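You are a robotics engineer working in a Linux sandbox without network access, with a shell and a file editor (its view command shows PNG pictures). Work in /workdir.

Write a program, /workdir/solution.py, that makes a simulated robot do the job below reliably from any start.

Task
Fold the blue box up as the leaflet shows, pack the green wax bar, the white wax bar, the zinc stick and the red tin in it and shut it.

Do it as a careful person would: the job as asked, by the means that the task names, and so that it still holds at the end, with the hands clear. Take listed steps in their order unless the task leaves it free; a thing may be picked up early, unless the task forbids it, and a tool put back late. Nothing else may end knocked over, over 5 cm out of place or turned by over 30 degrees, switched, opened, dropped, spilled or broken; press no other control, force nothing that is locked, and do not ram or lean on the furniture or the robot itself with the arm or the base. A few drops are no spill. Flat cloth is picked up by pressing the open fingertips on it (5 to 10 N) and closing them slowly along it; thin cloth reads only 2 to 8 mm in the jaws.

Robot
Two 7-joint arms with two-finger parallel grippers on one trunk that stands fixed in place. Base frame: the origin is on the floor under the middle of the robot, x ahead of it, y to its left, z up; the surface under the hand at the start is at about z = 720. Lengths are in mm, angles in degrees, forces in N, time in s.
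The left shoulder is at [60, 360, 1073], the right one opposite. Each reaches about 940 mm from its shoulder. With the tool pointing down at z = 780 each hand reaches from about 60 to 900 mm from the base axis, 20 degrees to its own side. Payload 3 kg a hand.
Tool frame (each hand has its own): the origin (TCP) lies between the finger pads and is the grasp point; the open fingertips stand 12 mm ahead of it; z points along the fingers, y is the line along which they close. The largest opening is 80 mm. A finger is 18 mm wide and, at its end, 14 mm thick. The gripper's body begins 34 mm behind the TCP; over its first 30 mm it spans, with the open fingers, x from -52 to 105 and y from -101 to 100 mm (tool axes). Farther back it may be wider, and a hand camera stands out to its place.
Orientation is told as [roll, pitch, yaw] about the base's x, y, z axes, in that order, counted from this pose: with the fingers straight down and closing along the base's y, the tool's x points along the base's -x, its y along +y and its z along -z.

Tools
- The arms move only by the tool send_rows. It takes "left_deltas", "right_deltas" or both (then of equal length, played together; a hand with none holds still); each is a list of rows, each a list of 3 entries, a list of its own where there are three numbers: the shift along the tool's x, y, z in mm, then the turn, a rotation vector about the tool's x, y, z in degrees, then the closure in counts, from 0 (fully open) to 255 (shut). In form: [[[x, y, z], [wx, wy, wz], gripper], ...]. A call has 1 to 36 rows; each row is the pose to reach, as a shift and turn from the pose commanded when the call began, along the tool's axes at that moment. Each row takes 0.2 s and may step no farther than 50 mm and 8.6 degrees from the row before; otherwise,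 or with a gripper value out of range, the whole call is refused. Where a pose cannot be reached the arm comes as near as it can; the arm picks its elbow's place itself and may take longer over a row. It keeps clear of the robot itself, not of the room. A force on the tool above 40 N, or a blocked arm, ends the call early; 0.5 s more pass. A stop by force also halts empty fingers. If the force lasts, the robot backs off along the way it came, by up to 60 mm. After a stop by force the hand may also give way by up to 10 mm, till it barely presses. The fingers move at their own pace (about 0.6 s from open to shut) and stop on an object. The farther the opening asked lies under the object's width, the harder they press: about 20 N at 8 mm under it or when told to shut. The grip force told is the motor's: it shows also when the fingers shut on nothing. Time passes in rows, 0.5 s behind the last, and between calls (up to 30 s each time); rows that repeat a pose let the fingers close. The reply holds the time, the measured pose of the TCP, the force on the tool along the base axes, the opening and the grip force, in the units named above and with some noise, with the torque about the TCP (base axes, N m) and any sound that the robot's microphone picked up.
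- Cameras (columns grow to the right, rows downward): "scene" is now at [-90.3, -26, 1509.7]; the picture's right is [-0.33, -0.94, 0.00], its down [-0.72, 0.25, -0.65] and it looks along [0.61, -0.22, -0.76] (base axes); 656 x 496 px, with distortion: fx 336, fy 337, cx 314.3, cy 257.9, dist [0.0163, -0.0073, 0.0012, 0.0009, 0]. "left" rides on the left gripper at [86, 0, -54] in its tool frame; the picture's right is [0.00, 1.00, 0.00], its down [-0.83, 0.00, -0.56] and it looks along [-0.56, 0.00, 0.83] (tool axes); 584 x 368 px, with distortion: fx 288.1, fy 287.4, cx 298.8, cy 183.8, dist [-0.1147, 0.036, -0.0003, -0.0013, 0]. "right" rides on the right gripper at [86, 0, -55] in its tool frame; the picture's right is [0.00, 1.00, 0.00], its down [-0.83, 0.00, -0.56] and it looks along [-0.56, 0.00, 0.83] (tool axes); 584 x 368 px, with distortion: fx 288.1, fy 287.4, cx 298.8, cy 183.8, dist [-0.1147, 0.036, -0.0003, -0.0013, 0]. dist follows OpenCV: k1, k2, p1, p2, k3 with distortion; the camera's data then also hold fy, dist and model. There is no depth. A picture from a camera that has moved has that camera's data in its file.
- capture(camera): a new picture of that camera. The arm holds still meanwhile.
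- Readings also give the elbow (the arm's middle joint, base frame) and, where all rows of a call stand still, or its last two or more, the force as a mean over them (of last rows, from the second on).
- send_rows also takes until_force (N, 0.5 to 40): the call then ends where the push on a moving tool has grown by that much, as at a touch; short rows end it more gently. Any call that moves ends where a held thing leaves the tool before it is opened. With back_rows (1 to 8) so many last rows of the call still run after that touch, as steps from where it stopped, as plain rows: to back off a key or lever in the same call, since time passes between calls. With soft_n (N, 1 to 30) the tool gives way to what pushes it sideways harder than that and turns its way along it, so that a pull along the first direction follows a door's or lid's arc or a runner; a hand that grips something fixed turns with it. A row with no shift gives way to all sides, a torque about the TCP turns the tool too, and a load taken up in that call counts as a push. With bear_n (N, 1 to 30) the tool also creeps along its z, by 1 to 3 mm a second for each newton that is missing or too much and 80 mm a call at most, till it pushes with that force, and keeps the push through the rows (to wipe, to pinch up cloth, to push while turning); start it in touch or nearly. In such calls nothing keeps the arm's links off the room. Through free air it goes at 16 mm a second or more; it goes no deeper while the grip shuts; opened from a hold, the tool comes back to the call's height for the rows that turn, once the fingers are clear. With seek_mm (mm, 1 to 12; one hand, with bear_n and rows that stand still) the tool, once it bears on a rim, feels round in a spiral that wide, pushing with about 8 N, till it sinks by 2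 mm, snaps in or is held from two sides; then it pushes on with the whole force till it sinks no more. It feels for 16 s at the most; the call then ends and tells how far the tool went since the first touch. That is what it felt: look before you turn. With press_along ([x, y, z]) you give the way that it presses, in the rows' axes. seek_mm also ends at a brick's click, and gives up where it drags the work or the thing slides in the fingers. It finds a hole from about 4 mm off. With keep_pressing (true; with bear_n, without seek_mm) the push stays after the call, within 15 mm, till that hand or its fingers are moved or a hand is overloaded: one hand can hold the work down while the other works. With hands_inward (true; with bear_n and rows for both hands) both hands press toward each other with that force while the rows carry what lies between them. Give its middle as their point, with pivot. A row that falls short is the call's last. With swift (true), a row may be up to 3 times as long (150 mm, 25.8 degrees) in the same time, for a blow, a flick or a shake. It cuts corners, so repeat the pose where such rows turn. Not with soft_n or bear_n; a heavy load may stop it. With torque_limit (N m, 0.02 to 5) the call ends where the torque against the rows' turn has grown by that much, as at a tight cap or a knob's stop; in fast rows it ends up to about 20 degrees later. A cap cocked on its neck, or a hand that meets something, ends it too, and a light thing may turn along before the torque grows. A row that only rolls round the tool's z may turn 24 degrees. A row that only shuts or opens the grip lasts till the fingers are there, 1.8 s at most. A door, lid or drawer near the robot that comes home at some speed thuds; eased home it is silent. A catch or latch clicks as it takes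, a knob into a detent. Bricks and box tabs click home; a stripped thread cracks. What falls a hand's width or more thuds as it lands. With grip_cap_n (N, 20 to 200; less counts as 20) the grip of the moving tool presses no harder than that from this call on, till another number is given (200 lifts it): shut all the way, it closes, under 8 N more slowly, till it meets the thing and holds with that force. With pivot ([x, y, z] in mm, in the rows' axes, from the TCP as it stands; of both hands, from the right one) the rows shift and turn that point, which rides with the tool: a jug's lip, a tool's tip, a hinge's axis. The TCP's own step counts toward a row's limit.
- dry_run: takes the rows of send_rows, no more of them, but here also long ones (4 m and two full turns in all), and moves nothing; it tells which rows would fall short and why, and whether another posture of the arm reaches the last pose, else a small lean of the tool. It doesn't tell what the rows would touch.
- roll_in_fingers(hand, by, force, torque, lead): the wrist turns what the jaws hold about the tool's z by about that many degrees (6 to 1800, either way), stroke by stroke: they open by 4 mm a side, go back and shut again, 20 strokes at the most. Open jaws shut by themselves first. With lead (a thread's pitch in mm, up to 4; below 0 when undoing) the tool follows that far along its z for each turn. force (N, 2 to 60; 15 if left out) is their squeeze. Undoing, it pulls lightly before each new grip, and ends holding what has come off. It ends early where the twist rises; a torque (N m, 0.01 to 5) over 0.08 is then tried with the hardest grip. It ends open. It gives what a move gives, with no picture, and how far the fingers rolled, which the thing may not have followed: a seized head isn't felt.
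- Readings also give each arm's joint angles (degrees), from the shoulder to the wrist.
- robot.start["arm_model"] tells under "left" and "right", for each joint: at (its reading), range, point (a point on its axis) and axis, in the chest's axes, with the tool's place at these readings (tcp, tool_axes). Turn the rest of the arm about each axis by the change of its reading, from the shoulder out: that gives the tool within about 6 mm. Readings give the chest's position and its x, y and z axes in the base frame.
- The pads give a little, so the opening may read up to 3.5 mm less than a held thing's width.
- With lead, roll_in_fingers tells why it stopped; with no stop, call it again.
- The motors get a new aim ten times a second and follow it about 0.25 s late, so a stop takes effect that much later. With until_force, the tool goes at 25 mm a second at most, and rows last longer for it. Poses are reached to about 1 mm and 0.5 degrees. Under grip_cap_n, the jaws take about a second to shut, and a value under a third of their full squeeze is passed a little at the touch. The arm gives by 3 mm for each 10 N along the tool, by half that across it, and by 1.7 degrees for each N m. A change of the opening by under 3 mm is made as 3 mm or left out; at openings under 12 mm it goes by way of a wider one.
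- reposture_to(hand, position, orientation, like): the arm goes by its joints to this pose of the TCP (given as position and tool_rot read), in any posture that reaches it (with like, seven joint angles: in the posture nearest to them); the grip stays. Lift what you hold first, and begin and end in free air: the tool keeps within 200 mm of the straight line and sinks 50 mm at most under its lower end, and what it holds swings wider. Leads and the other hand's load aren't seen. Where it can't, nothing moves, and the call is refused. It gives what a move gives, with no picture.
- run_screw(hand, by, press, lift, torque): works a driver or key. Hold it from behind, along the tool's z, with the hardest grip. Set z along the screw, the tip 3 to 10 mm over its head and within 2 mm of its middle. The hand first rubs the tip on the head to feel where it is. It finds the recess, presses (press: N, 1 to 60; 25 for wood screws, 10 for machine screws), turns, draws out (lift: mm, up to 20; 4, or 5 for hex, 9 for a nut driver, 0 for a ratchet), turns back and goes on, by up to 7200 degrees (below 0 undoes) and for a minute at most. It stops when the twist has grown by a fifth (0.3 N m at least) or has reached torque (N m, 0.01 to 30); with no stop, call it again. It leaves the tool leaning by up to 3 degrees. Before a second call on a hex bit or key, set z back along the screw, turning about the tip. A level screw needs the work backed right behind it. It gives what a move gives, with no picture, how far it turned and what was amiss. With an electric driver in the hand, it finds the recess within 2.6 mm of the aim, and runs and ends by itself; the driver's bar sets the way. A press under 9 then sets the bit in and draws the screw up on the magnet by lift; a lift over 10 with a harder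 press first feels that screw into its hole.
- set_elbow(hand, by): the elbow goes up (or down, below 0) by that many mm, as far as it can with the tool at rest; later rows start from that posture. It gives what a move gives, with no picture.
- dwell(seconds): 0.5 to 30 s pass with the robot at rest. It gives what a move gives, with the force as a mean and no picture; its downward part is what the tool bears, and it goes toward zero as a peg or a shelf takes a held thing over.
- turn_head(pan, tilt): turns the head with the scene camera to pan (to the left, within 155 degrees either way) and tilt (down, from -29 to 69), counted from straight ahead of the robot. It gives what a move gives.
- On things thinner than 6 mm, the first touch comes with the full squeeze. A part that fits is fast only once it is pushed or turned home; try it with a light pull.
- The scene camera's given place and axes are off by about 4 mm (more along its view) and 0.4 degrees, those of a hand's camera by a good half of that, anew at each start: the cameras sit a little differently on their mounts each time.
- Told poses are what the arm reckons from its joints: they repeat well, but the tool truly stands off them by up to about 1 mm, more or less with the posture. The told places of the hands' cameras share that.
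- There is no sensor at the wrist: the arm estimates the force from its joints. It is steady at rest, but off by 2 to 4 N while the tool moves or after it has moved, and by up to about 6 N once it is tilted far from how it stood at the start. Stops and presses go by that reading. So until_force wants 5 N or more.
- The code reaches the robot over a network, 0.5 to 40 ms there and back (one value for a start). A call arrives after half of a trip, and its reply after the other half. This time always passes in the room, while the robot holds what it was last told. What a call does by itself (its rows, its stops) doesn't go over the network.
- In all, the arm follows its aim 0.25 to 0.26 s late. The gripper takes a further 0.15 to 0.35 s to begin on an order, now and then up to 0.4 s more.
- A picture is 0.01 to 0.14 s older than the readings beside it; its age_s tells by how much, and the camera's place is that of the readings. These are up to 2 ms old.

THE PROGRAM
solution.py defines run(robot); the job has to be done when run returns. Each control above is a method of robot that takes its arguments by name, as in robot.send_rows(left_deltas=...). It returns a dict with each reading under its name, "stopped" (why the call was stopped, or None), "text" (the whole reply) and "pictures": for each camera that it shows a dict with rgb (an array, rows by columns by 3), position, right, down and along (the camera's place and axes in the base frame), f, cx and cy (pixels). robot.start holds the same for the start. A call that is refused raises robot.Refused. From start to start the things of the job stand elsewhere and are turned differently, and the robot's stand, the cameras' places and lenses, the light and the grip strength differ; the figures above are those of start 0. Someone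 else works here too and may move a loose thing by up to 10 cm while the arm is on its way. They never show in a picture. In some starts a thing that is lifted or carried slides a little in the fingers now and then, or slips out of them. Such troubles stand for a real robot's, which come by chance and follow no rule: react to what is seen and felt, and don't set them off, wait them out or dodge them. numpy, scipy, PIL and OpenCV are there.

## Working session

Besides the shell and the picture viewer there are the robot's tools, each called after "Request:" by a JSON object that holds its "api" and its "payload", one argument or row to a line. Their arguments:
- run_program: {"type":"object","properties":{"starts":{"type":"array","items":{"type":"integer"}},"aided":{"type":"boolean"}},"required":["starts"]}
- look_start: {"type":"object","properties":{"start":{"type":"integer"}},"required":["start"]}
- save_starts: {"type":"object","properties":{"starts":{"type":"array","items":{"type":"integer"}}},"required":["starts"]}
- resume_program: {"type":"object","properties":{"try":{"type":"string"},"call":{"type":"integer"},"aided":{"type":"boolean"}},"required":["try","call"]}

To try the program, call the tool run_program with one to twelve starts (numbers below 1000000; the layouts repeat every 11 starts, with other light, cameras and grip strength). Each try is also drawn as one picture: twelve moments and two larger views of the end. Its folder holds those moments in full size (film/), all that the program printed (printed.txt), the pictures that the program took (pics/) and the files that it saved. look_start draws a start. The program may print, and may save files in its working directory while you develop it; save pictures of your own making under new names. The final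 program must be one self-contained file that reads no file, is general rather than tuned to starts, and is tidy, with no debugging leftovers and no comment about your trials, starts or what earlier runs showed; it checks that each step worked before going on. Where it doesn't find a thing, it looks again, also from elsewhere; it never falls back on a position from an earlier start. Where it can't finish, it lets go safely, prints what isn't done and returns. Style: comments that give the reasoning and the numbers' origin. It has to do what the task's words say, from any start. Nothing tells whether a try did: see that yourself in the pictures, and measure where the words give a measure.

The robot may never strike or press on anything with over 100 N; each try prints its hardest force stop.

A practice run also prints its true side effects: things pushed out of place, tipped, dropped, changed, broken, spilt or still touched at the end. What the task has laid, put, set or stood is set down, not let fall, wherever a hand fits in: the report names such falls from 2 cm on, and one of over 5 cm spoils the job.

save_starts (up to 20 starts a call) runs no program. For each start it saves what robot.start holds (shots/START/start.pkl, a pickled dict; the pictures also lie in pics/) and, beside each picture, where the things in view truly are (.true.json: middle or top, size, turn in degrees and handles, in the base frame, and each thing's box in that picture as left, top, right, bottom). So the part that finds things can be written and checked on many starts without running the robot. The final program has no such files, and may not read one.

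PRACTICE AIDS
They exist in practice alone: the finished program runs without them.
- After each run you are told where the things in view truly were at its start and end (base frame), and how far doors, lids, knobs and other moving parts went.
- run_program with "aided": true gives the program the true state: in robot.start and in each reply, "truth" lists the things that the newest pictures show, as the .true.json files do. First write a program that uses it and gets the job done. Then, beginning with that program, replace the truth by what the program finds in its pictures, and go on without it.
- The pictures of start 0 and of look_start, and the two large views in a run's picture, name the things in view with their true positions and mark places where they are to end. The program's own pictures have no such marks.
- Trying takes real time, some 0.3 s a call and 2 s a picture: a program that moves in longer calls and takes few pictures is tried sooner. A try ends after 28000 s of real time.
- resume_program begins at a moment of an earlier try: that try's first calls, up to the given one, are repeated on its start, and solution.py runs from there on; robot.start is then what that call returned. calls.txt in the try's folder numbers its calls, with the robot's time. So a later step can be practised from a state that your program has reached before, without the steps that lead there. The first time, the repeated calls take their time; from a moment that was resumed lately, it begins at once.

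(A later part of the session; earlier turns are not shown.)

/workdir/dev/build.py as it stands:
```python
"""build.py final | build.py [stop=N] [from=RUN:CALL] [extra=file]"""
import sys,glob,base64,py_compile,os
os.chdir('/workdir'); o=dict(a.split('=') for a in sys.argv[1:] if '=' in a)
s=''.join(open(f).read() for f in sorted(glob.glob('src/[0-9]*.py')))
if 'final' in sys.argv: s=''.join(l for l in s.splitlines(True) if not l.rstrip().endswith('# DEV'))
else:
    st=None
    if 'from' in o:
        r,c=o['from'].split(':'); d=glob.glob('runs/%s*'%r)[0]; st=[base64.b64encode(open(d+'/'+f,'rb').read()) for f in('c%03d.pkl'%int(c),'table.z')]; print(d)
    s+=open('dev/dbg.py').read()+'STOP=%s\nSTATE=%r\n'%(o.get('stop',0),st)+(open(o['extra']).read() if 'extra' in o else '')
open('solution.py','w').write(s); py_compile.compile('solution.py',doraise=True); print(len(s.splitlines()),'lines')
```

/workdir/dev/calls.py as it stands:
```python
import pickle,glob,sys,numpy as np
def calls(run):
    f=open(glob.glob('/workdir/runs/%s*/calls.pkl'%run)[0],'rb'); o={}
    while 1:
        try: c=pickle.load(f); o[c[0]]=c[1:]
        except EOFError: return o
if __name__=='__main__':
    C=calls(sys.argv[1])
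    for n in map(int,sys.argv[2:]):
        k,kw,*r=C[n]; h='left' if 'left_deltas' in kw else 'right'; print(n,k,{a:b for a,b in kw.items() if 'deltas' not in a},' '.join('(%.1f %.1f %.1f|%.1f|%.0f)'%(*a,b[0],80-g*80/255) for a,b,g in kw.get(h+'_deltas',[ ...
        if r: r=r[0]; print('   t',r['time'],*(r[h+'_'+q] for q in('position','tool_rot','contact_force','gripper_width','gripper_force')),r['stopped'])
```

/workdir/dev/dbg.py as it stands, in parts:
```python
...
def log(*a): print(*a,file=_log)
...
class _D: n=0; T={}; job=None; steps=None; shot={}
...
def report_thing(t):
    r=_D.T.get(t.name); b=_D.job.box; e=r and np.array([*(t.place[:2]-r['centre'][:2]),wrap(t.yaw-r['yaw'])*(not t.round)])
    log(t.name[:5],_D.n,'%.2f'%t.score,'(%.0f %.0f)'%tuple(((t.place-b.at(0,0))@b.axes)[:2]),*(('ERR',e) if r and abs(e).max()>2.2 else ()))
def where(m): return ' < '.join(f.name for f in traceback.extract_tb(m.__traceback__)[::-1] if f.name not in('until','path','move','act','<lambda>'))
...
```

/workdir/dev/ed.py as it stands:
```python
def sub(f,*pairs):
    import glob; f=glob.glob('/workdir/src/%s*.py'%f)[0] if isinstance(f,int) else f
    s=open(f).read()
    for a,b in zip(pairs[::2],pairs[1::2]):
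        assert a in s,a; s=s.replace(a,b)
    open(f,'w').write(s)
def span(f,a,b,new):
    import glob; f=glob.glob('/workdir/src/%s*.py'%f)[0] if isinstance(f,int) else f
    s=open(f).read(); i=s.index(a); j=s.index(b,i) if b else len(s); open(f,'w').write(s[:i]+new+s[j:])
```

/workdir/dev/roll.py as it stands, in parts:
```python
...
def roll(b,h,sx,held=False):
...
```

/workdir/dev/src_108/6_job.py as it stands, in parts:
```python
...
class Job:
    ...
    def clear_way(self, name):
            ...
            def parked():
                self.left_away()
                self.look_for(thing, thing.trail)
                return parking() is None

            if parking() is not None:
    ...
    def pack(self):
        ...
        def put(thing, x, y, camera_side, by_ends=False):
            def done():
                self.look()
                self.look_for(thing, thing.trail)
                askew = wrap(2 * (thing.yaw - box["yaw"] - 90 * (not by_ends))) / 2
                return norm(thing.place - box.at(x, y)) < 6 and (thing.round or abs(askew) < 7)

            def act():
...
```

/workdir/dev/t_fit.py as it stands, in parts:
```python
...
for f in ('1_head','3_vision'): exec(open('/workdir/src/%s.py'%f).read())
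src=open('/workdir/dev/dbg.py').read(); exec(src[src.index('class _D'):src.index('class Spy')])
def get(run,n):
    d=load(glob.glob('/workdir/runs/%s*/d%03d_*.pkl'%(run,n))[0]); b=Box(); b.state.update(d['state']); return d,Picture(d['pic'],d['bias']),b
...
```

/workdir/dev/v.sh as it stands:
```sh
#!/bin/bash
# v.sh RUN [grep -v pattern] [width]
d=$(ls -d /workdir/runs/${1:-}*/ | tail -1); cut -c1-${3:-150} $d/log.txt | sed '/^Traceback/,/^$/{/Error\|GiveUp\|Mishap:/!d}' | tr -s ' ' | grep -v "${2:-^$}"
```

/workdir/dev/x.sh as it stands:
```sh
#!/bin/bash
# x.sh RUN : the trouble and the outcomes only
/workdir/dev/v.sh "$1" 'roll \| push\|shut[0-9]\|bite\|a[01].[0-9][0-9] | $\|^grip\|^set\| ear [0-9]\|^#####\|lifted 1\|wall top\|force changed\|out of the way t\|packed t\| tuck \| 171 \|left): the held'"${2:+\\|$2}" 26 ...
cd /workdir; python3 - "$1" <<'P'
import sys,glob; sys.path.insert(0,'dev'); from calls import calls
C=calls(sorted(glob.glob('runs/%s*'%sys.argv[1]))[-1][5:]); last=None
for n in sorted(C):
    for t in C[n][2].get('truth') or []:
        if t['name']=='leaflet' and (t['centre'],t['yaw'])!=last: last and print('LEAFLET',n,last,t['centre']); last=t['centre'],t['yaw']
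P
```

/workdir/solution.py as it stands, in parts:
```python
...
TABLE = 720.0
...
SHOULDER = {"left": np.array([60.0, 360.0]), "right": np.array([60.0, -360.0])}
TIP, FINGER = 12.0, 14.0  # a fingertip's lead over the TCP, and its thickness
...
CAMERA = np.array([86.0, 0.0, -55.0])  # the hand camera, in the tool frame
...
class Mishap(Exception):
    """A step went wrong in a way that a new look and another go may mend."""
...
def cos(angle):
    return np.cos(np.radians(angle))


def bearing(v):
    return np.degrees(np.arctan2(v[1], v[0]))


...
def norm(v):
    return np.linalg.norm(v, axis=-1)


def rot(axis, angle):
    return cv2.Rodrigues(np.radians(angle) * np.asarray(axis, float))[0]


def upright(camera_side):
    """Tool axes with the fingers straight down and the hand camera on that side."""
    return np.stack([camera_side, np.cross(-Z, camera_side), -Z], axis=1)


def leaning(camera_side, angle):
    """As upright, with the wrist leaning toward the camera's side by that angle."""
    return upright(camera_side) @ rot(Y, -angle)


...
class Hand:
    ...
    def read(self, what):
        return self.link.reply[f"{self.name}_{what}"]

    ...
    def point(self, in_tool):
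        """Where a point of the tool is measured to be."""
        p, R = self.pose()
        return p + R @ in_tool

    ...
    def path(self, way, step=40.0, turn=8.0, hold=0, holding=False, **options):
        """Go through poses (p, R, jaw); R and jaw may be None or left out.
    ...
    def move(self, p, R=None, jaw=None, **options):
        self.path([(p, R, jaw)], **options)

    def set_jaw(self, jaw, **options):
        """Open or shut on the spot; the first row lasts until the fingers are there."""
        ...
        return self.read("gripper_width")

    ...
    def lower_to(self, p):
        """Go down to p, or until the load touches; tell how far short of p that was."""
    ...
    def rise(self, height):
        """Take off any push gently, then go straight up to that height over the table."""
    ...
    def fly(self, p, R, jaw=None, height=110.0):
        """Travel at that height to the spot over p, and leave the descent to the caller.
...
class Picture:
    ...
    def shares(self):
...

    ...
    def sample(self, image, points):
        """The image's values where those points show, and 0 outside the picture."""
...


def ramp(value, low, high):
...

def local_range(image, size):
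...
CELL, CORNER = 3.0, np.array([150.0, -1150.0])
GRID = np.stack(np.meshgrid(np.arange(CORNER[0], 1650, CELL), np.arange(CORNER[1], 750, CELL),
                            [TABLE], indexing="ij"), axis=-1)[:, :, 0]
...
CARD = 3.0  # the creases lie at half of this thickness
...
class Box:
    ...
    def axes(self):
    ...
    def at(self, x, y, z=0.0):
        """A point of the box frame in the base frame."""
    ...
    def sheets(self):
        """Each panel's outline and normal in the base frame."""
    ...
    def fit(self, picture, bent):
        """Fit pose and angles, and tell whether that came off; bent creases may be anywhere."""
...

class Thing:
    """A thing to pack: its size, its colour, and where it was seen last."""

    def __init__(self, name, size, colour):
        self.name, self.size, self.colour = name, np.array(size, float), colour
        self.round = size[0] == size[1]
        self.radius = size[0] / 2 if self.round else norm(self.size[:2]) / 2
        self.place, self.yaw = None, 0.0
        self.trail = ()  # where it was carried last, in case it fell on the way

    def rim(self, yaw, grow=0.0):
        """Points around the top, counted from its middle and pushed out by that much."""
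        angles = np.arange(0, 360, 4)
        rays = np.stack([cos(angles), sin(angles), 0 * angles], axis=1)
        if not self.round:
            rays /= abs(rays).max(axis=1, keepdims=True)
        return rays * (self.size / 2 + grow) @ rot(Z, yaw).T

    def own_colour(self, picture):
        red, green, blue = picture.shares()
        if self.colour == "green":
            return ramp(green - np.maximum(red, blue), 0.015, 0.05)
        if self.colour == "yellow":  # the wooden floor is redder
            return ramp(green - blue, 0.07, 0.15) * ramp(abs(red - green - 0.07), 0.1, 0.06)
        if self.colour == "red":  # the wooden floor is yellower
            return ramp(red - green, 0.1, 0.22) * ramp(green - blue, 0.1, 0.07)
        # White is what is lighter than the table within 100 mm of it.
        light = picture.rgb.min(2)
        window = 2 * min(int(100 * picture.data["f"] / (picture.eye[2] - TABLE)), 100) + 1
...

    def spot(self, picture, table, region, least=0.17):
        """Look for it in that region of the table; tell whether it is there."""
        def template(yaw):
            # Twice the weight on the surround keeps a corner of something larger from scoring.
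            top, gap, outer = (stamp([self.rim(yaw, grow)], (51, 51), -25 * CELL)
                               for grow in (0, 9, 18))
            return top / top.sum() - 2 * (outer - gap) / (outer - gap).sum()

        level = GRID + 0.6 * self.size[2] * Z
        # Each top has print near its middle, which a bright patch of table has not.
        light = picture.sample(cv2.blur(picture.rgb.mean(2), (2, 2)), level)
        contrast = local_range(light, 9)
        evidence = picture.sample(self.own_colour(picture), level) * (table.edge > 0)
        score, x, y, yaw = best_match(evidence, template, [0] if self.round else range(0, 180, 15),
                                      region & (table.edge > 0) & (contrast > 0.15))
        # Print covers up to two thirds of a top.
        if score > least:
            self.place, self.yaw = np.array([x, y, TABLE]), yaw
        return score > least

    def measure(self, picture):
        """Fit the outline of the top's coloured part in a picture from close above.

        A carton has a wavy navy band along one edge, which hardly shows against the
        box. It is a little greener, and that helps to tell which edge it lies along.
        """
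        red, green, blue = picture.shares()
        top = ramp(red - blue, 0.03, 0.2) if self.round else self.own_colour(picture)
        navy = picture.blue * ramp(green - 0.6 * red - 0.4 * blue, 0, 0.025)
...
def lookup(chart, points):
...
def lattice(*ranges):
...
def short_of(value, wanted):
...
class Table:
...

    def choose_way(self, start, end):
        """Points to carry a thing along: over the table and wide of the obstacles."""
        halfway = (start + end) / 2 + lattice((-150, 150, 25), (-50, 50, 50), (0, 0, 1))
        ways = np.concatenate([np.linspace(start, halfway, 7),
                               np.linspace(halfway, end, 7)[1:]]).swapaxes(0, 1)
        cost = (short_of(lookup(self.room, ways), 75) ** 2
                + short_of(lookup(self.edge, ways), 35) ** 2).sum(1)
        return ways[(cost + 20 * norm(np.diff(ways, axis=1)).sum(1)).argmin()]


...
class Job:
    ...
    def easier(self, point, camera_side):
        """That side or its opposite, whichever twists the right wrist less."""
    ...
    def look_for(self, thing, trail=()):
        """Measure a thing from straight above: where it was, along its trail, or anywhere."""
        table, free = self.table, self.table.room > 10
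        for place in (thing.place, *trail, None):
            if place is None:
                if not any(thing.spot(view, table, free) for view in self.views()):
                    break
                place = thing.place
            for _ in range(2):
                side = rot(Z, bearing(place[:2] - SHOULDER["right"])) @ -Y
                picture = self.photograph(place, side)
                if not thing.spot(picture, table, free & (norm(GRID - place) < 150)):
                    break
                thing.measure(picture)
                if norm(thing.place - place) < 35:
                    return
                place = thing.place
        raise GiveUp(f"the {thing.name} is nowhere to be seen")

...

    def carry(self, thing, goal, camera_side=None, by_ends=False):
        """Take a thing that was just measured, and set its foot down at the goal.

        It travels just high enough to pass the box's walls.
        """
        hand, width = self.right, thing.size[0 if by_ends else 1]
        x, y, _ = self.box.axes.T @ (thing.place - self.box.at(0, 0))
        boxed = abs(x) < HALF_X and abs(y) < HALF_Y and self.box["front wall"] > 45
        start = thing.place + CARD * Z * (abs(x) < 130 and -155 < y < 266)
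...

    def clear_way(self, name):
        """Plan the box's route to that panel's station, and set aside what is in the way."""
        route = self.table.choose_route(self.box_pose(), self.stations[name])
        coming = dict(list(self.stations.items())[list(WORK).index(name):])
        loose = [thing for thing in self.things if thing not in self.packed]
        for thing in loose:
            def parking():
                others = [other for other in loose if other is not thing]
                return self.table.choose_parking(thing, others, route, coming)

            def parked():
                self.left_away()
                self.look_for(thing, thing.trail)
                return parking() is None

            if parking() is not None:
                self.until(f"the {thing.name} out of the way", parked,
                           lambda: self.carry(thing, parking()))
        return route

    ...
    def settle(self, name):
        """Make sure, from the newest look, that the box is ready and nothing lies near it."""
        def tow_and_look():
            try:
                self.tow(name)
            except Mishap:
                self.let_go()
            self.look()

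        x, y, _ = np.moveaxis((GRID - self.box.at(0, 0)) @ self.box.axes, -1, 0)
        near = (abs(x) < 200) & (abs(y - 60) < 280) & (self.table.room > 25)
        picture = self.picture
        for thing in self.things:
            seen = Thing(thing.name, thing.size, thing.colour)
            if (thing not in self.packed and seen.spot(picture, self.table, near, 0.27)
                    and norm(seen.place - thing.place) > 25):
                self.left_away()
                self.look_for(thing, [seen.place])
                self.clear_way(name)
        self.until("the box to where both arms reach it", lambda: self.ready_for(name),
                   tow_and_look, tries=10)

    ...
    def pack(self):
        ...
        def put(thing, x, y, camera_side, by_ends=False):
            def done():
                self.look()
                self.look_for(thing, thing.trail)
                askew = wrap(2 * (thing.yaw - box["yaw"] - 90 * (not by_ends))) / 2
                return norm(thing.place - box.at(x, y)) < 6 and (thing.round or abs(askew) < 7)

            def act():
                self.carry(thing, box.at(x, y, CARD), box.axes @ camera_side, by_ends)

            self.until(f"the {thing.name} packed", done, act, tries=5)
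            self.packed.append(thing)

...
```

```bash
cd /workdir && python3 - <<'P'
exec(open('dev/ed.py').read())
span(3,'''class Thing:''','''    def rim(self''','''class Thing:
    """A thing to pack: its size, its colour, and where and how it was seen to lie."""

    def __init__(self, name, size, colour):
        self.name, self.flat, self.colour = name, np.array(size, float), colour
        self.size = self.flat  # length, width and height as it lies now
        self.radius = size[0] / 2 if self.round else norm(self.size[:2]) / 2
        self.place, self.yaw = None, 0.0
        self.trail = ()  # where it was carried last, in case it fell on the way
        self.upset = False  # after a mishap, any of its faces may be up
        self.misses = 0  # grips that failed in a row

    @property
    def round(self):
        return self.size[0] == self.size[1]

    @property
    def standing(self):
        return self.size[2] > self.flat[2] + 5

''')
sub(3,'''    def spot(self, picture, table, region, least=0.17):
        """Look for it in that region of the table; tell whether it is there."""
''','''    def spot(self, picture, table, region, size=None):
        """Look for it in that region of the table; tell whether it is there."""
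''','''        level = GRID + 0.6 * self.size[2] * Z
''','''        self.size = self.flat if size is None else size
        level = GRID + (self.size[2] - 10) * Z
''','''        contrast = local_range(light, 9)
''','''        marked = (local_range(light, 9) > 0.15) | self.upset
''','''(table.edge > 0) & (contrast > 0.15))
        self.contrast = contrast[tuple(np.int32(((x, y) - CORNER) / CELL))]  # DEV
''','''(table.edge > 0) & marked)
''','''        # Print covers up to two thirds of a top.
''','''        # Print covers up to two thirds of a top. From close by, the tin's label shows as white.
        close = picture.eye[2] < TABLE + 500
        least = 0.17 if not close else 0.32 if self.colour == "white" else 0.24
''')
span(3,'''    def measure(self, picture):''',None,'''    def measure(self, picture, table):
        """Fit the outline of the top's coloured part in a picture from close above.

        A carton's printed face has a wavy navy band along one edge, which hardly shows
        against the box. It is a little greener, and that helps to tell which edge it
        lies along. The other faces are plain.
        """
        red, green, blue = picture.shares()
        top = ramp(red - blue, 0.03, 0.2) if self.colour == "red" else self.own_colour(picture)
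        navy = picture.blue * ramp(green - 0.6 * red - 0.4 * blue, 0, 0.025)
        band = np.linspace([-0.45, -0.4, 0], [0.45, -0.4, 0], 60) * self.flat

        def mean(image, points, pose):
            middle = np.array([*pose[:2], TABLE + self.size[2]])
            return picture.sample(image, middle + points @ rot(Z, pose[2]).T).mean(axis=-1)

        def fitted(turn, banded):
            pose = np.array([*self.place[:2], self.yaw + turn])
            for spread in (8, 3):
                grows = spread * np.array([-1, -0.6, -0.2, 0.2, 0.6, 1])
                rims = np.array([self.rim(0, grow) for grow in grows])
                if banded:
                    wave = self.size[1] * (0.04 * cos(500 * rims[..., 0] / self.size[0]) - 0.27)
                    rims[..., 1] = np.maximum(rims[..., 1], wave - grows[:, None])
                found = minimize(lambda pose: np.sign(grows) @ mean(top, rims, pose), pose,
                                 method="Nelder-Mead", options={
                                     "initial_simplex": pose + spread / 2 * np.eye(4, 3),
                                     "xatol": 0.1, "fatol": 1})
                pose = found.x
            return found.fun - 0.5 * banded * mean(navy, band, pose), pose, self.size

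        fits = [fitted(turn, not self.round) for turn in (0, 180)]
        if self.upset:
            near = norm(GRID - self.place) < 40
            fits += [fitted(0, False) for axes in ([0, 1, 2], [0, 2, 1], [1, 2, 0])
                     if self.spot(picture, table, near, self.flat[axes])]
        self.fits = " ".join("%.2f" % -fit[0] for fit in fits)  # DEV
        _, (x, y, self.yaw), self.size = min(fits, key=lambda fit: fit[0])
        self.place = np.array([x, y, TABLE])


''')
span(4,'''    def choose_way(self''',None,'''    def choose_opening(self, place, solid):
        """A spot near that place where a thing can lie or topple clear of those solid points."""
        spots = GRID[::3, ::3][self.edge[::3, ::3] > 20]
        reach = norm(spots[:, :2] - SHOULDER["right"])
        tall = solid[solid[:, 2] > TABLE + 55]  # as high as the gripper's body
        lacks = [short_of(KDTree(solid[:, :2]).query(spots[:, :2])[0], 80),
                 3 * short_of(KDTree(tall[:, :2]).query(spots[:, :2])[0], 180),
                 3 * short_of(lookup(self.edge, spots), 80),
                 short_of(lookup(self.room, spots), 130),
                 short_of(reach, 400), short_of(700, reach)]
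        return spots[(np.square(lacks).sum(0) + norm(spots - place)).argmin()]

    def choose_way(self, start, end, others):
        """Points to carry a thing along: over bare table, where a slip would do least harm."""
        halfway = (start + end) / 2 + lattice((-150, 150, 25), (-50, 50, 50), (0, 0, 1))
        ways = np.concatenate([np.linspace(start, halfway, 7),
                               np.linspace(halfway, end, 7)[1:]]).swapaxes(0, 1)
        lacks = [short_of(lookup(self.room, ways), 75), 2 * short_of(lookup(self.edge, ways), 35),
                 *(short_of(norm(ways - other.place), other.radius + 35) / 2 for other in others)]
        cost = np.square(lacks).sum((0, 2))
        return ways[(cost + 20 * norm(np.diff(ways, axis=1)).sum(1)).argmin()]


''')
span(6,'''    def carry(self''','''    def clear_way(''','''    def around(self, thing):
        """Points on the card's edges and on the tops of the other things."""
        edges = [np.linspace(outline, np.roll(outline, 1, 0), 24).reshape(-1, 3)
                 for outline, _ in self.box.sheets()]
        tops = [other.place + other.rim(other.yaw, grow) + other.size[2] * Z
                for other in self.things if other is not thing for grow in (0, -10)]
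        return np.vstack(edges + tops)

    def choose_grip(self, thing, last, spans, shifts):
        """Tool axes, shift from the thing's middle, its width there and the jaws' play.

        The jaws span its width (1) or its length (0). The fingers keep clear of what
        lies near, and the wrist stays near the twist that it is to have at the last.
        """
        ray, solid = thing.place[:2] - SHOULDER["right"], self.around(thing)
        solid = KDTree(solid[solid[:, 2] > TABLE + 9, :2])

        def cost(grip):
            R, shift, width, play = grip
            middle = thing.place + shift * R[:, 0]
            fingers = middle + np.outer([-1, 1], R[:, 1]) * ((width + play) / 2 + 8)
            twist = self.right.twist(middle, R)
            across_reach = abs(R[:2, 1] @ ray) / norm(ray) * short_of(760, norm(ray))
            camera_room = lookup(self.table.room, [middle + R @ CAMERA])[0]
            return (50 * short_of(solid.query(fingers[:, :2])[0].min(), 16) + 4 * abs(shift)
                    - 10 * play + abs(twist - last) + 50 * short_of(145, abs(twist))
                    + 20 * across_reach + 4 * short_of(camera_room, 0))

        return min(((upright(rot(Z, thing.yaw + 90 * (1 - span) + turn) @ X), shift,
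                     thing.size[span], min(play, 80 - thing.size[span]))
                    for span in spans if thing.size[span] < 72
                    for shift in shifts if abs(shift) < thing.size[1 - span] / 2 - 10
                    for turn in range(0, 360, 15 if thing.round else 180)
                    for play in (22, 14, 8)), key=cost)

    def carry(self, thing, goal, camera_side=None, by_ends=False):
        """Take a thing that was just measured, and set its foot down at the goal.

        It travels just high enough to pass the box's walls. If it stands on edge or
        keeps escaping the grip, it is taken in any way and only laid flat in the open.
        """
        hand, box = self.right, self.box
        awkward = thing.standing or thing.misses > 1
        grips = ([0, 1], range(-24, 25, 8)) if awkward else ([0 if by_ends else 1], [0])
        if awkward:
            goal, camera_side = self.table.choose_opening(thing.place, self.around(thing)), None
        x, y, _ = box.axes.T @ (thing.place - box.at(0, 0))
        start = thing.place + CARD * Z * (abs(x) < 130 and -155 < y < 266)
        ray = start[:2] - SHOULDER["right"]
        last = -45 if camera_side is None else hand.twist(goal, upright(camera_side))
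        R, shift, width, play = self.choose_grip(thing, last, *grips)
        first = hand.twist(start, R)
        # Taken by its ends, the stick is set so close to the back wall that the hand has to
        # lean away from the lid.
        lean = -15 if by_ends else 0
        if camera_side is None:
            last = np.clip(first, -100, 100)
            # Beyond its upright reach the hand leans toward its shoulder.
            lean = 25 * ramp(norm(ray), 750, 810) * -np.sign(R[:2, 0] @ ray)
        grip, R = shift * R[:, 0], leaning(R[:, 0], lean)
        grip += max(16, thing.size[2] - 14) * Z - 7 * R[:, 2]  # fingertips 11 mm up, or more
        log("carry", thing.name, "awkward" * int(awkward), thing.size, shift, width, play, goal)  # DEV
        hand.fly(start + grip, R, width + play, height=170)
        held = self.take(thing, start + grip, None if awkward else width)

        others = [other for other in self.things if other is not thing and other not in self.packed]
        way = self.table.choose_way(thing.place, np.array([*goal[:2], TABLE]), others)
        x, y, _ = ((way - box.at(0, 0)) @ box.axes).T
        past_lid = box["back wall"] > 10 and ((abs(x) < 210) & (y > 60)).any()
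        height = 165 if past_lid else 49 if box["left side"] + box["right side"] > 20 else 36
        swing = last + bearing(goal[:2] - SHOULDER["right"]) - first - bearing(ray)
        turns = [rot(Z, k * swing) for k in np.linspace(0, 1, len(way))]
        poses = [(p + turn @ grip + height * Z, turn @ R) for p, turn in zip(way, turns)]
        try:
            hand.move(*poses[0], step=12, holding=True)
            hand.path(poses[1:], step=25, turn=6, hold=1, holding=True)
            if hand.read("gripper_width") < held - 4:
                raise Mishap(f"the {thing.name} slipped out of the fingers")
            # A touch well above the goal means that something lies under it.
            short = hand.lower_to(goal + turns[-1] @ grip)
            log("set", thing.name, "short %.1f" % short, hand.read("gripper_width"))  # DEV
            if short > 12 and not awkward:
                hand.path(poses[::-1], step=25, turn=6, holding=True)
                raise Mishap(f"there is no room for the {thing.name} where it should go")
        except Mishap:
            thing.upset = True
            if hand.read("gripper_width") > held - 4:
                hand.lower_to(np.array([*hand.p[:2], TABLE + grip[2]]))
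            raise
        finally:
            thing.place = np.array([*hand.point(-R.T @ grip)[:2], TABLE])
            thing.trail = way[::-4]
        thing.yaw += swing
        hand.move(None, None, held + 6 + 20 * awkward, hold=3)
        hand.move(hand.p + 30 * Z, step=10)
        if thing.standing:
            self.topple(thing)
        hand.rise(170)

    def take(self, thing, p, width):
        """Go down to p and grip; with no width given, grip whatever depth the fingers reach."""
        hand = self.right
        try:
            hand.move(p + (60 if thing.upset else 30) * Z)
            if hand.lower_to(p) > 4:
                if width:
                    raise Mishap(f"the fingers met something beside the {thing.name}")
                hand.move(hand.pose()[0] + 3 * Z)
            hand.set_jaw(width - 10 if width else 5, grip_cap_n=20)
            hand.move(None, hold=4)
            held = hand.read("gripper_width")
            log("grip", held, hand.read("gripper_force"))  # DEV
            if held < 16 or width and abs(held + 1.5 - width) > 4:  # the pads give 1.5
                raise Mishap(f"the jaws did not get the {thing.name}")
        except Mishap:
            thing.upset, thing.misses = True, thing.misses + 1
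            raise
        thing.misses = 0
        return held

    def topple(self, thing):
        """Tip a standing thing over, away from the table's edge."""
        hand, (along, across, _) = self.right, rot(Z, thing.yaw).T
        ahead = max(across, -across,
                    key=lambda ahead: lookup(self.table.edge, [thing.place + 60 * ahead])[0])
        _, thickness, height = thing.size
        p = thing.place + (40 - thickness / 2) * ahead + (0.72 * height + TIP) * Z
        hand.fly(p - 8 * ahead, upright(self.easier(p, along)), 80, height=130)
        hand.lower_to(p - 8 * ahead)
        # The pad rises as it pushes, so that the thing tips and does not slide.
        hand.path([(p,), (p + 14 * ahead + 9 * Z,), (p + 38 * ahead + 12 * Z,)], step=3)

''')
sub(6,'thing.measure(picture)','thing.measure(picture, table)',
'Thing(thing.name, thing.size, thing.colour)','Thing(thing.name, thing.flat, thing.colour)',
'seen.spot(picture, self.table, near, 0.27)','seen.spot(picture, self.table, near)',
'''lambda: self.carry(thing, parking()))''','''lambda: self.carry(thing, parking()), tries=8)''',
'''packed", done, act, tries=5)''','''packed", done, act, tries=10)''')
sub('dev/dbg.py',"log(t.name[:5],_D.n,'%.2f'%t.score,","log(t.name[:5],_D.n,'%.2f'%t.score,*(['UPSET',t.fits,t.size,r and (r['centre'][2],r.get('tilt'))] if t.upset else []),")
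P
python3 dev/build.py final && awk 'length>100{print FILENAME": "FNR": "length}' solution.py; cat dev/t_thing.py | head -40; cat dev/t_fit.py | head -20; grep -n choose_way dev/t_plan.py
```

```text
1686 lines
exec(open('/workdir/dev/t_fit.py').read())
TH=[Thing("green wax bar", (75, 48, 24), "green"),Thing("white wax bar", (75, 48, 24), "white"),Thing("zinc stick", (70, 27, 26), "yellow"),Thing("red tin", (48, 48, 22), "red")]
out={}
for f in sorted(sum((glob.glob('/workdir/runs/%s*/d*_hand.pkl'%r) for r in sys.argv[1:]),[])):
    d=load(f); P=None
    for th in TH:
        t=d['truth'].get(th.name)
        if t and norm(np.array(d['pic']['position'][:2])-t['centre'][:2])<50:
            P=P or Picture(d['pic'],d['bias']); ok=th.spot(P,norm(GRID-t['centre'])<150)
            if ok: th.measure(P)
            e=norm(th.place[:2]-t['centre'][:2]) if ok else 99; a=abs(wrap(th.yaw-t['yaw']))*(not th.round)
            out.setdefault((th.name,t['centre'][2]>733.5),[]).append((e,a,-th.margin,-th.score))
            if e>3 or a>3: print(f[-28:],th.name,'%.1f %.0f m%.2f s%.2f'%(e,a,th.margin,th.score))
for k,v in out.items(): print(k,len(v),'worst err,yaw,-margin,-score',np.max(v,0).round(2))
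import sys,time,re; sys.path.insert(0,'/workdir/dev'); from sheet import *
for f in ('1_head','3_vision'): exec(open('/workdir/src/%s.py'%f).read())
src=open('/workdir/dev/dbg.py').read(); exec(src[src.index('class _D'):src.index('class Spy')])
def get(run,n):
    d=load(glob.glob('/workdir/runs/%s*/d%03d_*.pkl'%(run,n))[0]); b=Box(); b.state.update(d['state']); return d,Picture(d['pic'],d['bias']),b
def show(d,P,b): print('a%.2f [%.1f %.1f %.1f]'%(b.agreement(P),b['x'],b['y'],wrap(b['yaw']))+_ang(b.state.get),'| true',_tr(d['truth']))
def over(d,P,b,k=2):
    im=cv2.resize(d['pic']['rgb'],None,fx=k,fy=k,interpolation=cv2.INTER_CUBIC); m=np.uint8(cv2.resize(b.render(P),None,fx=k,fy=k)>.5); im[cv2.morphologyEx(m,cv2.MORPH_GRADIENT,np.ones((2,2)))>0]=255,0,0; return im
```

```bash
cd /workdir && python3 - <<'P'
exec(open('dev/ed.py').read())
sub(6,'''            hand.set_jaw(width - 10 if width else 5, grip_cap_n=20)
            hand.move(None, hold=4)
''','''            hand.move(None, None, width - 10 if width else 5, hold=6, grip_cap_n=20)
''','''                return parking() is None
''','''                return parking() is None and not thing.standing
''','''                return norm(thing.place - box.at(x, y)) < 6 and (thing.round or abs(askew) < 7)
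''','''                return (norm(thing.place - box.at(x, y)) < 6 and not thing.standing
                        and (thing.round or abs(askew) < 7))
''')
P
cat > dev/x_drop.py <<'P'
# practice: the first carry of each thing ends with a drop at a chosen place (box frame x, y, camera side)
DROPS=eval(os.environ.get('D','None')) if 0 else DROPLIST
_carry=Job.carry
def _c(self,thing,goal,camera_side=None,by_ends=False):
    d=DROPS.pop(thing.colour,None)
    if d is None: return _carry(self,thing,goal,camera_side,by_ends)
    _carry(self,thing,self.box.at(d[0],d[1],48),self.box.axes@rot(Z,d[2])@X,by_ends); thing.upset=True; log('DROPPED',thing.name)
Job.carry=_c
P
cat > dev/drop.sh <<'P'
#!/bin/bash
cd /workdir; (echo "DROPLIST=$1"; sed 's/eval.*else //' dev/x_drop.py) > /tmp/x_drop.py; python3 dev/build.py from=097:$(grep '##### pack' runs/097_start5/log.txt | awk '{print $7}') stop=1 extra=/tmp/x_drop.py
P
chmod +x dev/drop.sh; grep '##### pack' runs/097_start5/log.txt; dev/drop.sh "dict(green=(-30,-85,90),white=(30,-78,10),yellow=(0,-20,90),red=(0,-55,0))"
python3 -c "
from scipy.spatial import KDTree; import numpy as np
print(KDTree(np.zeros((0,2))).query(np.ones((2,2)))[0])"
```

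```text
##### pack the four things call 691 t1352
runs/097_start5
1795 lines
[inf inf]
```

Request:
{"api": "resume_program", "payload": {
  "try": "097_start5",
  "call": 691,
  "aided": true
}}

```text
start 5: the program ran to its end; ended at 1837 s after 286 calls; force stops 3, the hardest at 40 N; side effects: red tin was let fall 4 cm into its place; picture: runs/109_start5/film.png
truly, at the start (base frame, mm): blue box middle [623.0, -259.0, 721.0], turned -90.0 degrees; green wax bar middle [567.0, 66.0, 732.0], turned 90.0 degrees; blue box inside top [624.0, -259.0, 723.0], turned -90.0 degrees; white wax bar middle [502.0, -65.0, 732.0], turned 173.0 degrees; zinc stick middle [599.0, -562.0, 733.0], turned -116.0 degrees; red tin middle [683.0, -492.0, 731.0], turned -135.0 degrees; leaflet middle [710.0, 154.0, 853.0], turned -79.0 degrees; blue box left side middle [623.0, -148.0, 721.0], turned to 0.0 degrees (shut 90.0, open 0.0); blue box right front ear middle [533.0, -370.0, 721.0], turned to 0.0 degrees (shut 90.0, open 0.0); blue box inner wall middle [489.0, -259.0, 721.0], turned to 0.0 degrees (shut 90.0, open 0.0); blue box left front ear middle [533.0, -148.0, 721.0], turned to 0.0 degrees (shut 90.0, open 0.0); blue box left back ear middle [711.0, -148.0, 721.0], turned to 0.0 degrees (shut 90.0, open 0.0); blue box wall top middle [511.0, -259.0, 721.0], turned to -0.0 degrees (shut 90.0, open 0.0); blue box front wall middle [534.0, -259.0, 721.0], turned to -0.0 degrees (shut 90.0, open 0.0); blue box left lid wing middle [797.0, -158.0, 721.0], turned to 0.0 degrees (shut 90.0, open 0.0); blue box right side middle [623.0, -370.0, 721.0], turned to 0.0 degrees (shut 90.0, open 0.0)
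truly, at the end (base frame, mm): blue box middle [546.0, -230.0, 721.0], turned -167.0 degrees; green wax bar middle [598.0, -209.0, 735.0], turned 103.0 degrees; blue box inside top [547.0, -232.0, 723.0], turned -167.0 degrees; white wax bar middle [489.0, -234.0, 735.0], turned -77.0 degrees; zinc stick middle [557.0, -275.0, 736.0], turned -166.0 degrees; red tin middle [545.0, -224.0, 734.0], turned 128.0 degrees; blue box wall top middle [531.0, -166.0, 761.0], turned to 87.8 degrees (shut 90.0, open 0.0); blue box inner wall middle [532.0, -170.0, 742.0], turned to 91.1 degrees (shut 90.0, open 0.0); blue box front wall middle [530.0, -163.0, 741.0], turned to 89.2 degrees (shut 90.0, open 0.0); blue box right front ear middle [465.0, -181.0, 741.0], turned to 89.5 degrees (shut 90.0, open 0.0); blue box left front ear middle [597.0, -151.0, 741.0], turned to 89.5 degrees (shut 90.0, open 0.0); blue box right side middle [457.0, -251.0, 741.0], turned to 88.9 degrees (shut 90.0, open 0.0); blue box left side middle [635.0, -209.0, 741.0], turned to 89.8 degrees (shut 90.0, open 0.0); blue box right back ear middle [493.0, -309.0, 741.0], turned to 91.6 degrees (shut 90.0, open 0.0); blue box left back ear middle [628.0, -277.0, 741.0], turned to 93.2 degrees (shut 90.0, open 0.0); blue box right lid wing middle [494.0, -390.0, 798.0], turned to 89.7 degrees (shut 90.0, open 0.0)
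truly, parts that move: blue box left side turns from 90 (shut) to 0 (open) degrees: 0 at the start, 0 to 153.7 on the way, 89.8 at the end; blue box right front ear turns from 90 (shut) to 0 (open) degrees: 0 at the start, -23.9 to 149.5 on the way, 89.5 at the end; blue box inner wall turns from 90 (shut) to 0 (open) degrees: 0 at the start, -0.3 to 110.2 on the way, 91.1 at the end; blue box left front ear turns from 90 (shut) to 0 (open) degrees: 0 at the start, -48.8 to 150.8 on the way, 89.5 at the end; blue box left back ear turns from 90 (shut) to 0 (open) degrees: 0 at the start, -49.4 to 157.5 on the way, 93.2 at the end; blue box wall top turns from 90 (shut) to 0 (open) degrees: -0 at the start, -0 to 98.7 on the way, 87.8 at the end; blue box front wall turns from 90 (shut) to 0 (open) degrees: -0 at the start, -0.1 to 91.6 on the way, 89.2 at the end; blue box left lid wing turns from 90 (shut) to 0 (open) degrees: 0 at the start, 0 to 159.5 on the way, 94.8 at the end
Getting the green wax bar packed: the fingers met something beside the green wax bar
Getting the green wax bar packed: the jaws did not get the green wax bar
Getting the white wax bar packed: the fingers met something beside the white wax bar
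Getting the white wax bar packed: the fingers met something beside the white wax bar
Getting the zinc stick packed: the fingers met something beside the zinc stick
Getting the zinc stick packed: the fingers met something beside the zinc stick
Stopped: dev stop. Not done: shut the lid.
```

```bash
cd /workdir; grep -v '^look\|^==\|force changed' runs/109_start5/log.txt | sed '/Traceback/,$d' | cut -c1-150
```

```text
##### pack the four things call 691 t1352
green 696 0.61 (17 -345)
carry green wax bar  [75. 48. 24.] 0 48.0 22 [ 553.8 -140.4  768. ]
grip 47.0 18.5
set green wax bar short 0.4 47.0
DROPPED green wax bar
green 712 0.85 UPSET 1.17 0.71 0.83 0.94 1.01 [75. 48. 24.] (756.0, 50) (-31 -91) ERR [ 2.1  1.  19.8]
carry green wax bar  [75. 48. 24.] 0 48.0 22 [ 583.9 -209.9  723. ]
MISHAP the fingers met something beside the green wax bar | take < carry < _c
green 723 0.84 UPSET 1.20 0.74 0.96 0.84 1.23 [48. 24. 75.] (756.0, 50) (-19 -91) ERR [-10.1  -1.1  -6.5]
carry green wax bar awkward [48. 24. 75.] 0 48.0 22 [474. 110. 720.]
grip 5.2 0.1
MISHAP the jaws did not get the green wax bar | take < carry < _c
green 736 0.78 UPSET 2.72 2.00 1.56 1.39 0.99 [75. 48. 24.] (732.0, 0) (-31 -112)
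carry green wax bar awkward [75. 48. 24.] 0 48.0 22 [474. 110. 720.]
grip 47.0 18.4
set green wax bar short 2.7 47.0
green 752 0.78 UPSET 2.65 1.99 1.57 1.12 1.19 [75. 48. 24.] (732.0, 0) (-8 -349)
carry green wax bar  [75. 48. 24.] 0 48.0 22 [ 584.1 -210.7  723. ]
grip 47.0 18.2
set green wax bar short 0.4 47.0
green 768 0.76 UPSET 2.65 2.01 1.62 1.16 1.32 [75. 48. 24.] (735.0, 0) (-41 -11)
white 772 0.55 (-3 -450)
carry white wax bar  [75. 48. 24.] 0 48.0 22 [ 500.1 -161.2  768. ]
grip 47.0 18.4
set white wax bar short 0.1 47.0
DROPPED white wax bar
white 788 0.78 UPSET 1.24 1.24 1.07 2.73 1.73 [75. 24. 48.] (744.0, 90) (33 -95) ERR [ -0.6   0.9 179.7]
carry white wax bar awkward [75. 24. 48.] 0 24.0 22 [465. 110. 720.]
grip 23.0 18.5
set white wax bar short 15.5 23.0
white 809 0.70 UPSET 2.17 2.67 1.80 1.01 1.40 [75. 48. 24.] (732.0, 0) (-20 -312)
white 811 0.70 UPSET 2.16 2.68 1.62 1.37 0.62 [75. 48. 24.] (732.0, 0) (-20 -312)
carry white wax bar  [75. 48. 24.] 0 48.0 22 [ 503.5 -229.6  723. ]
MISHAP the fingers met something beside the white wax bar | take < carry < _c
white 822 0.72 UPSET 2.15 2.71 1.76 1.24 0.69 [75. 48. 24.] (732.0, 0) (-19 -312)
carry white wax bar  [75. 48. 24.] 0 48.0 22 [ 503.8 -229.3  723. ]
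MISHAP the fingers met something beside the white wax bar | take < carry < _c
white 833 0.71 UPSET 2.09 2.68 1.75 1.21 1.38 [75. 48. 24.] (732.0, 0) (-20 -313)
carry white wax bar awkward [75. 48. 24.] -16 48.0 22 [483. 119. 720.]
grip 47.0 18.3
set white wax bar short -0.3 47.0
white 849 0.70 UPSET 2.18 2.72 1.78 1.22 1.50 [75. 48. 24.] (732.0, 0) (-18 -354)
carry white wax bar  [75. 48. 24.] 0 48.0 22 [ 503.6 -229.1  723. ]
grip 47.0 16.5
set white wax bar short 0.1 47.0
white 865 0.68 UPSET 2.23 2.79 1.66 1.19 1.40 [75. 48. 24.] (735.0, 0) (41 -11)
green 869 0.77 UPSET 2.72 2.09 1.69 1.14 1.22 [75. 48. 24.] (735.0, 0) (-41 -12)
white 871 0.68 UPSET 2.24 2.75 1.67 1.19 1.39 [75. 48. 24.] (735.0, 0) (42 -10)
green 883 0.77 UPSET 2.72 2.07 1.66 1.38 1.26 [75. 48. 24.] (735.0, 0) (-54 -11)
white 885 0.70 UPSET 2.19 2.69 1.63 1.18 1.42 [75. 48. 24.] (735.0, 0) (57 -11)
zinc  889 0.65 (-38 -240)
carry zinc stick  [70. 27. 26.] 0 70.0 10.0 [ 542.4 -210.7  768. ]
grip 68.5 18.5
set zinc stick short 0.0 68.5
DROPPED zinc stick
zinc  904 0.53 UPSET 1.81 2.06 1.26 1.32 1.27 [70. 27. 26.] (760.0, 0) (2 -23)
carry zinc stick  [70. 27. 26.] 0 70.0 10.0 [ 557.5 -275.1  723. ]
MISHAP the fingers met something beside the zinc stick | take < carry < _c
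zinc  914 0.52 UPSET 1.87 2.03 1.20 1.29 1.24 [70. 27. 26.] (760.0, 0) (2 -22)
carry zinc stick  [70. 27. 26.] 0 70.0 10.0 [ 557.5 -274.9  723. ]
MISHAP the fingers met something beside the zinc stick | take < carry < _c
zinc  924 0.53 UPSET 1.84 2.02 1.22 1.29 1.22 [70. 27. 26.] (760.0, 0) (2 -22)
carry zinc stick awkward [70. 27. 26.] 0 27.0 8 [492.  65. 720.]
grip 26.5 19.1
set zinc stick short -0.4 26.5
zinc  940 0.46 UPSET 2.21 2.52 1.65 1.70 0.90 [70. 27. 26.] (733.0, 0) (-17 -300)
carry zinc stick  [70. 27. 26.] 0 70.0 10.0 [ 557.5 -274.9  723. ]
grip 68.5 18.1
set zinc stick short -0.2 68.5
zinc  955 0.45 UPSET 2.02 2.32 1.51 1.54 1.01 [70. 27. 26.] (736.0, 0) (-1 46)
red t 959 0.36 (44 -211)
carry red tin  [48. 48. 22.] 0 48.0 22 [ 534.5 -176.   768. ]
grip 46.2 19.6
set red tin short -0.6 46.2
DROPPED red tin
red t 975 0.83 UPSET 2.67 2.67 2.67 0.88 0.88 [48. 48. 22.] (734.0, 180) (1 -7)
red t 977 0.83 UPSET 2.69 2.69 2.69 0.87 0.87 [48. 48. 22.] (734.0, 180) (0 -7)
##### shut the lid call 977 t1837
```

```bash
cd /workdir && grep '^   !' runs/109_start5/log.txt | cut -c1-120 | tr '\n' ';'; echo; dev/x.sh 109 | grep LEAFLET; cat dev/frc.py | head -12; python3 dev/frc.py 109 right 789 820 | cut -c1-150
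```

```text
   ! 716 row 8 (right): the force changed;   ! 744 row 11 (right): the force changed;   ! 792 row 12 (right): the force changed;   ! 797 row 9 (right): the force changed;   ! 815 row 11 (right): the force changed;   ! 826 row 11 (right): the force changed;   ! 907 row 11 (right): the force changed;   ! 917 row 11 (right): the force changed;
import sys; sys.path.insert(0,'/workdir/dev')
from calls import calls
exec(open('/workdir/src/1_head.py').read())
np.set_printoptions(precision=1,suppress=True,linewidth=200)
C=calls(sys.argv[1]); h=sys.argv[2]; c=None
for n in range(int(sys.argv[3]),int(sys.argv[4])+1):
    k,kw,r=C[n]; T={t['name'].replace('blue box ',''):t for t in r.get('truth') or []}; b=T['blue box']
    if c is None: c=np.array([*b['centre'][:2],720]); A=rot(Z,b['yaw']); print(np.round(r.get(h+'_joint angles',[])))
    if h+'_position' not in r: continue
    print(n,(r[h+'_position']-c)@A,'rot',r[h+'_tool_rot'][:2],'F',r[h+'_contact_force']@A,r[h+'_gripper_width'],r[h+'_gripper_force'],'box',((b['centre']-c)@A)[:2],'row',np.array(kw.get(h+'_deltas',[[[]]])[-1][0]))
[ 23.  -1.  12. 134. -27.  54. -62.]
789 [  36.4 -113.8  256.9] rot [0.1, 22.1] F [ 1.2  0.7 -2.9] 46.0 0.0 box [0. 0.] row [0. 0. 0.]
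790 [ 31.7 -95.  170. ] rot [0.1, 0.0] F [ 1.3  0.9 -0.9] 46.0 0.0 box [0. 0.] row []
791 [ 32.  -94.1 103.7] rot [0.0, 0.0] F [ 2.3  0.3 -0.3] 46.0 0.1 box [0. 0.] row [ 0.  0. 66.]
792 [ 32.3 -94.6  54.2] rot [0.0, 0.0] F [1.5 0.6 0. ] 46.0 0.6 box [0. 0.] row [ 0.  0. 60.]
793 [ 32.2 -94.8  56.7] rot [0.1, 0.0] F [ 1.1 -0.4 -1.4] 46.0 0.0 box [0. 0.] row [ 0.  0. -3.]
794 [ 32.3 -94.7  56.7] rot [0.1, 0.0] F [ 1.4 -0.3 -1. ] 23.0 18.5 box [0. 0.] row [0. 0. 0.]
795 [ 32.5 -94.3  89.2] rot [0.1, 0.0] F [ 1.1  0.7 -3.1] 23.0 18.3 box [0. 0.] row [ -0.1  -0.  -32.8]
796 [   2.  -349.    89.8] rot [-0.1, 0.0] F [ 0.6  1.1 -2.2] 23.0 18.0 box [0. 0.] row [-59.1 249.8   0. ]
797 [   1.9 -349.5   56.5] rot [0.0, 0.0] F [ 1.3  1.1 -0.9] 23.0 17.6 box [0. 0.] row [ 0.  0. 49.]
798 [   1.8 -349.5   56.5] rot [-0.1, 0.0] F [ 1.3  1.2 -0.3] 49.0 0.0 box [0. 0.] row [0. 0. 0.]
799 [   1.9 -349.4   87.1] rot [-0.1, 0.0] F [ 1.2  0.7 -2.1] 49.0 0.1 box [0. 0.] row [  0.   0. -30.]
800 [   1.9 -349.4  129.9] rot [-0.1, 0.0] F [ 0.7  0.2 -1.5] 49.0 0.1 box [0. 0.] row [  0.    0.  -43.5]
801 [   2.  -349.2  130.2] rot [-0.1, 0.0] F [ 0.5  0.1 -1.3] 80.0 0.0 box [0. 0.] row [0. 0. 0.]
802 [  -7.8 -331.6  129.7] rot [0.0, 0.0] F [ 0.1  0.1 -1.9] 80.0 0.0 box [0. 0.] row []
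803 [  -8.  -331.9   46. ] rot [0.0, 0.0] F [ 0.9 -0.8 -0.8] 80.0 0.0 box [0. 0.] row [ 0.   0.  83.4]
804 [ -30.4 -291.8   58.8] rot [0.0, 0.0] F [ 1.3  0.4 -2. ] 80.0 0.0 box [0. 0.] row [  0. -46. -12.]
805 [ -30.1 -291.7  169.4] rot [-0.1, 0.0] F [ 0.7  0.4 -1.6] 80.0 0.0 box [0. 0.] row [   0.     0.  -111.4]
806 [-38.2  51.4 256.6] rot [0.4, 21.8] F [ 0.4  0.1 -2.1] 80.0 0.1 box [0. 0.] row []
808 [  24.5 -379.4  256.9] rot [0.2, 21.9] F [ 0.6  0.9 -2.3] 80.0 0.0 box [0. 0.] row []
810 [   0.2 -343.3  257.1] rot [0.2, 21.9] F [-0.   0.4 -2.7] 80.0 0.1 box [0. 0.] row []
812 [   0.  -343.1  257. ] rot [0.2, 22.0] F [ 0.1  0.8 -2.7] 70.0 0.0 box [0. 0.] row [0. 0. 0.]
813 [ -18.7 -311.4  170.1] rot [0.3, -0.1] F [ 1.5 -1.  -1.3] 70.0 0.0 box [0. 0.] row []
814 [ -19.1 -312.4   82.4] rot [0.3, 0.0] F [ 1.4  0.4 -1.1] 70.0 0.1 box [0. 0.] row [ 0.  0. 87.]
815 [ -20.1 -310.8   37.9] rot [0.1, 0.0] F [ 1.3  1.7 -0.8] 70.0 0.1 box [0. 0.] row [ 0.  0. 60.]
816 [ -19.3 -311.2   40.6] rot [0.2, -0.1] F [ 0.6  1.4 -2.2] 70.0 0.0 box [0. 0.] row [ 0.  0. -2.]
817 [ -19.4 -311.2   40.4] rot [0.2, -0.1] F [ 0.5  1.4 -2.3] 80.0 0.0 box [0. 0.] row [0. 0. 0.]
818 [ -19.6 -311.3  170.5] rot [-0.1, 0.0] F [ 0.5 -0.2 -1.8] 80.0 0.0 box [0. 0.] row [   0.     0.2 -130.1]
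819 [-37.6  51.6 257. ] rot [0.0, 22.0] F [ 1.2 -0.2 -0.9] 80.0 0.1 box [0. 0.] row []
```

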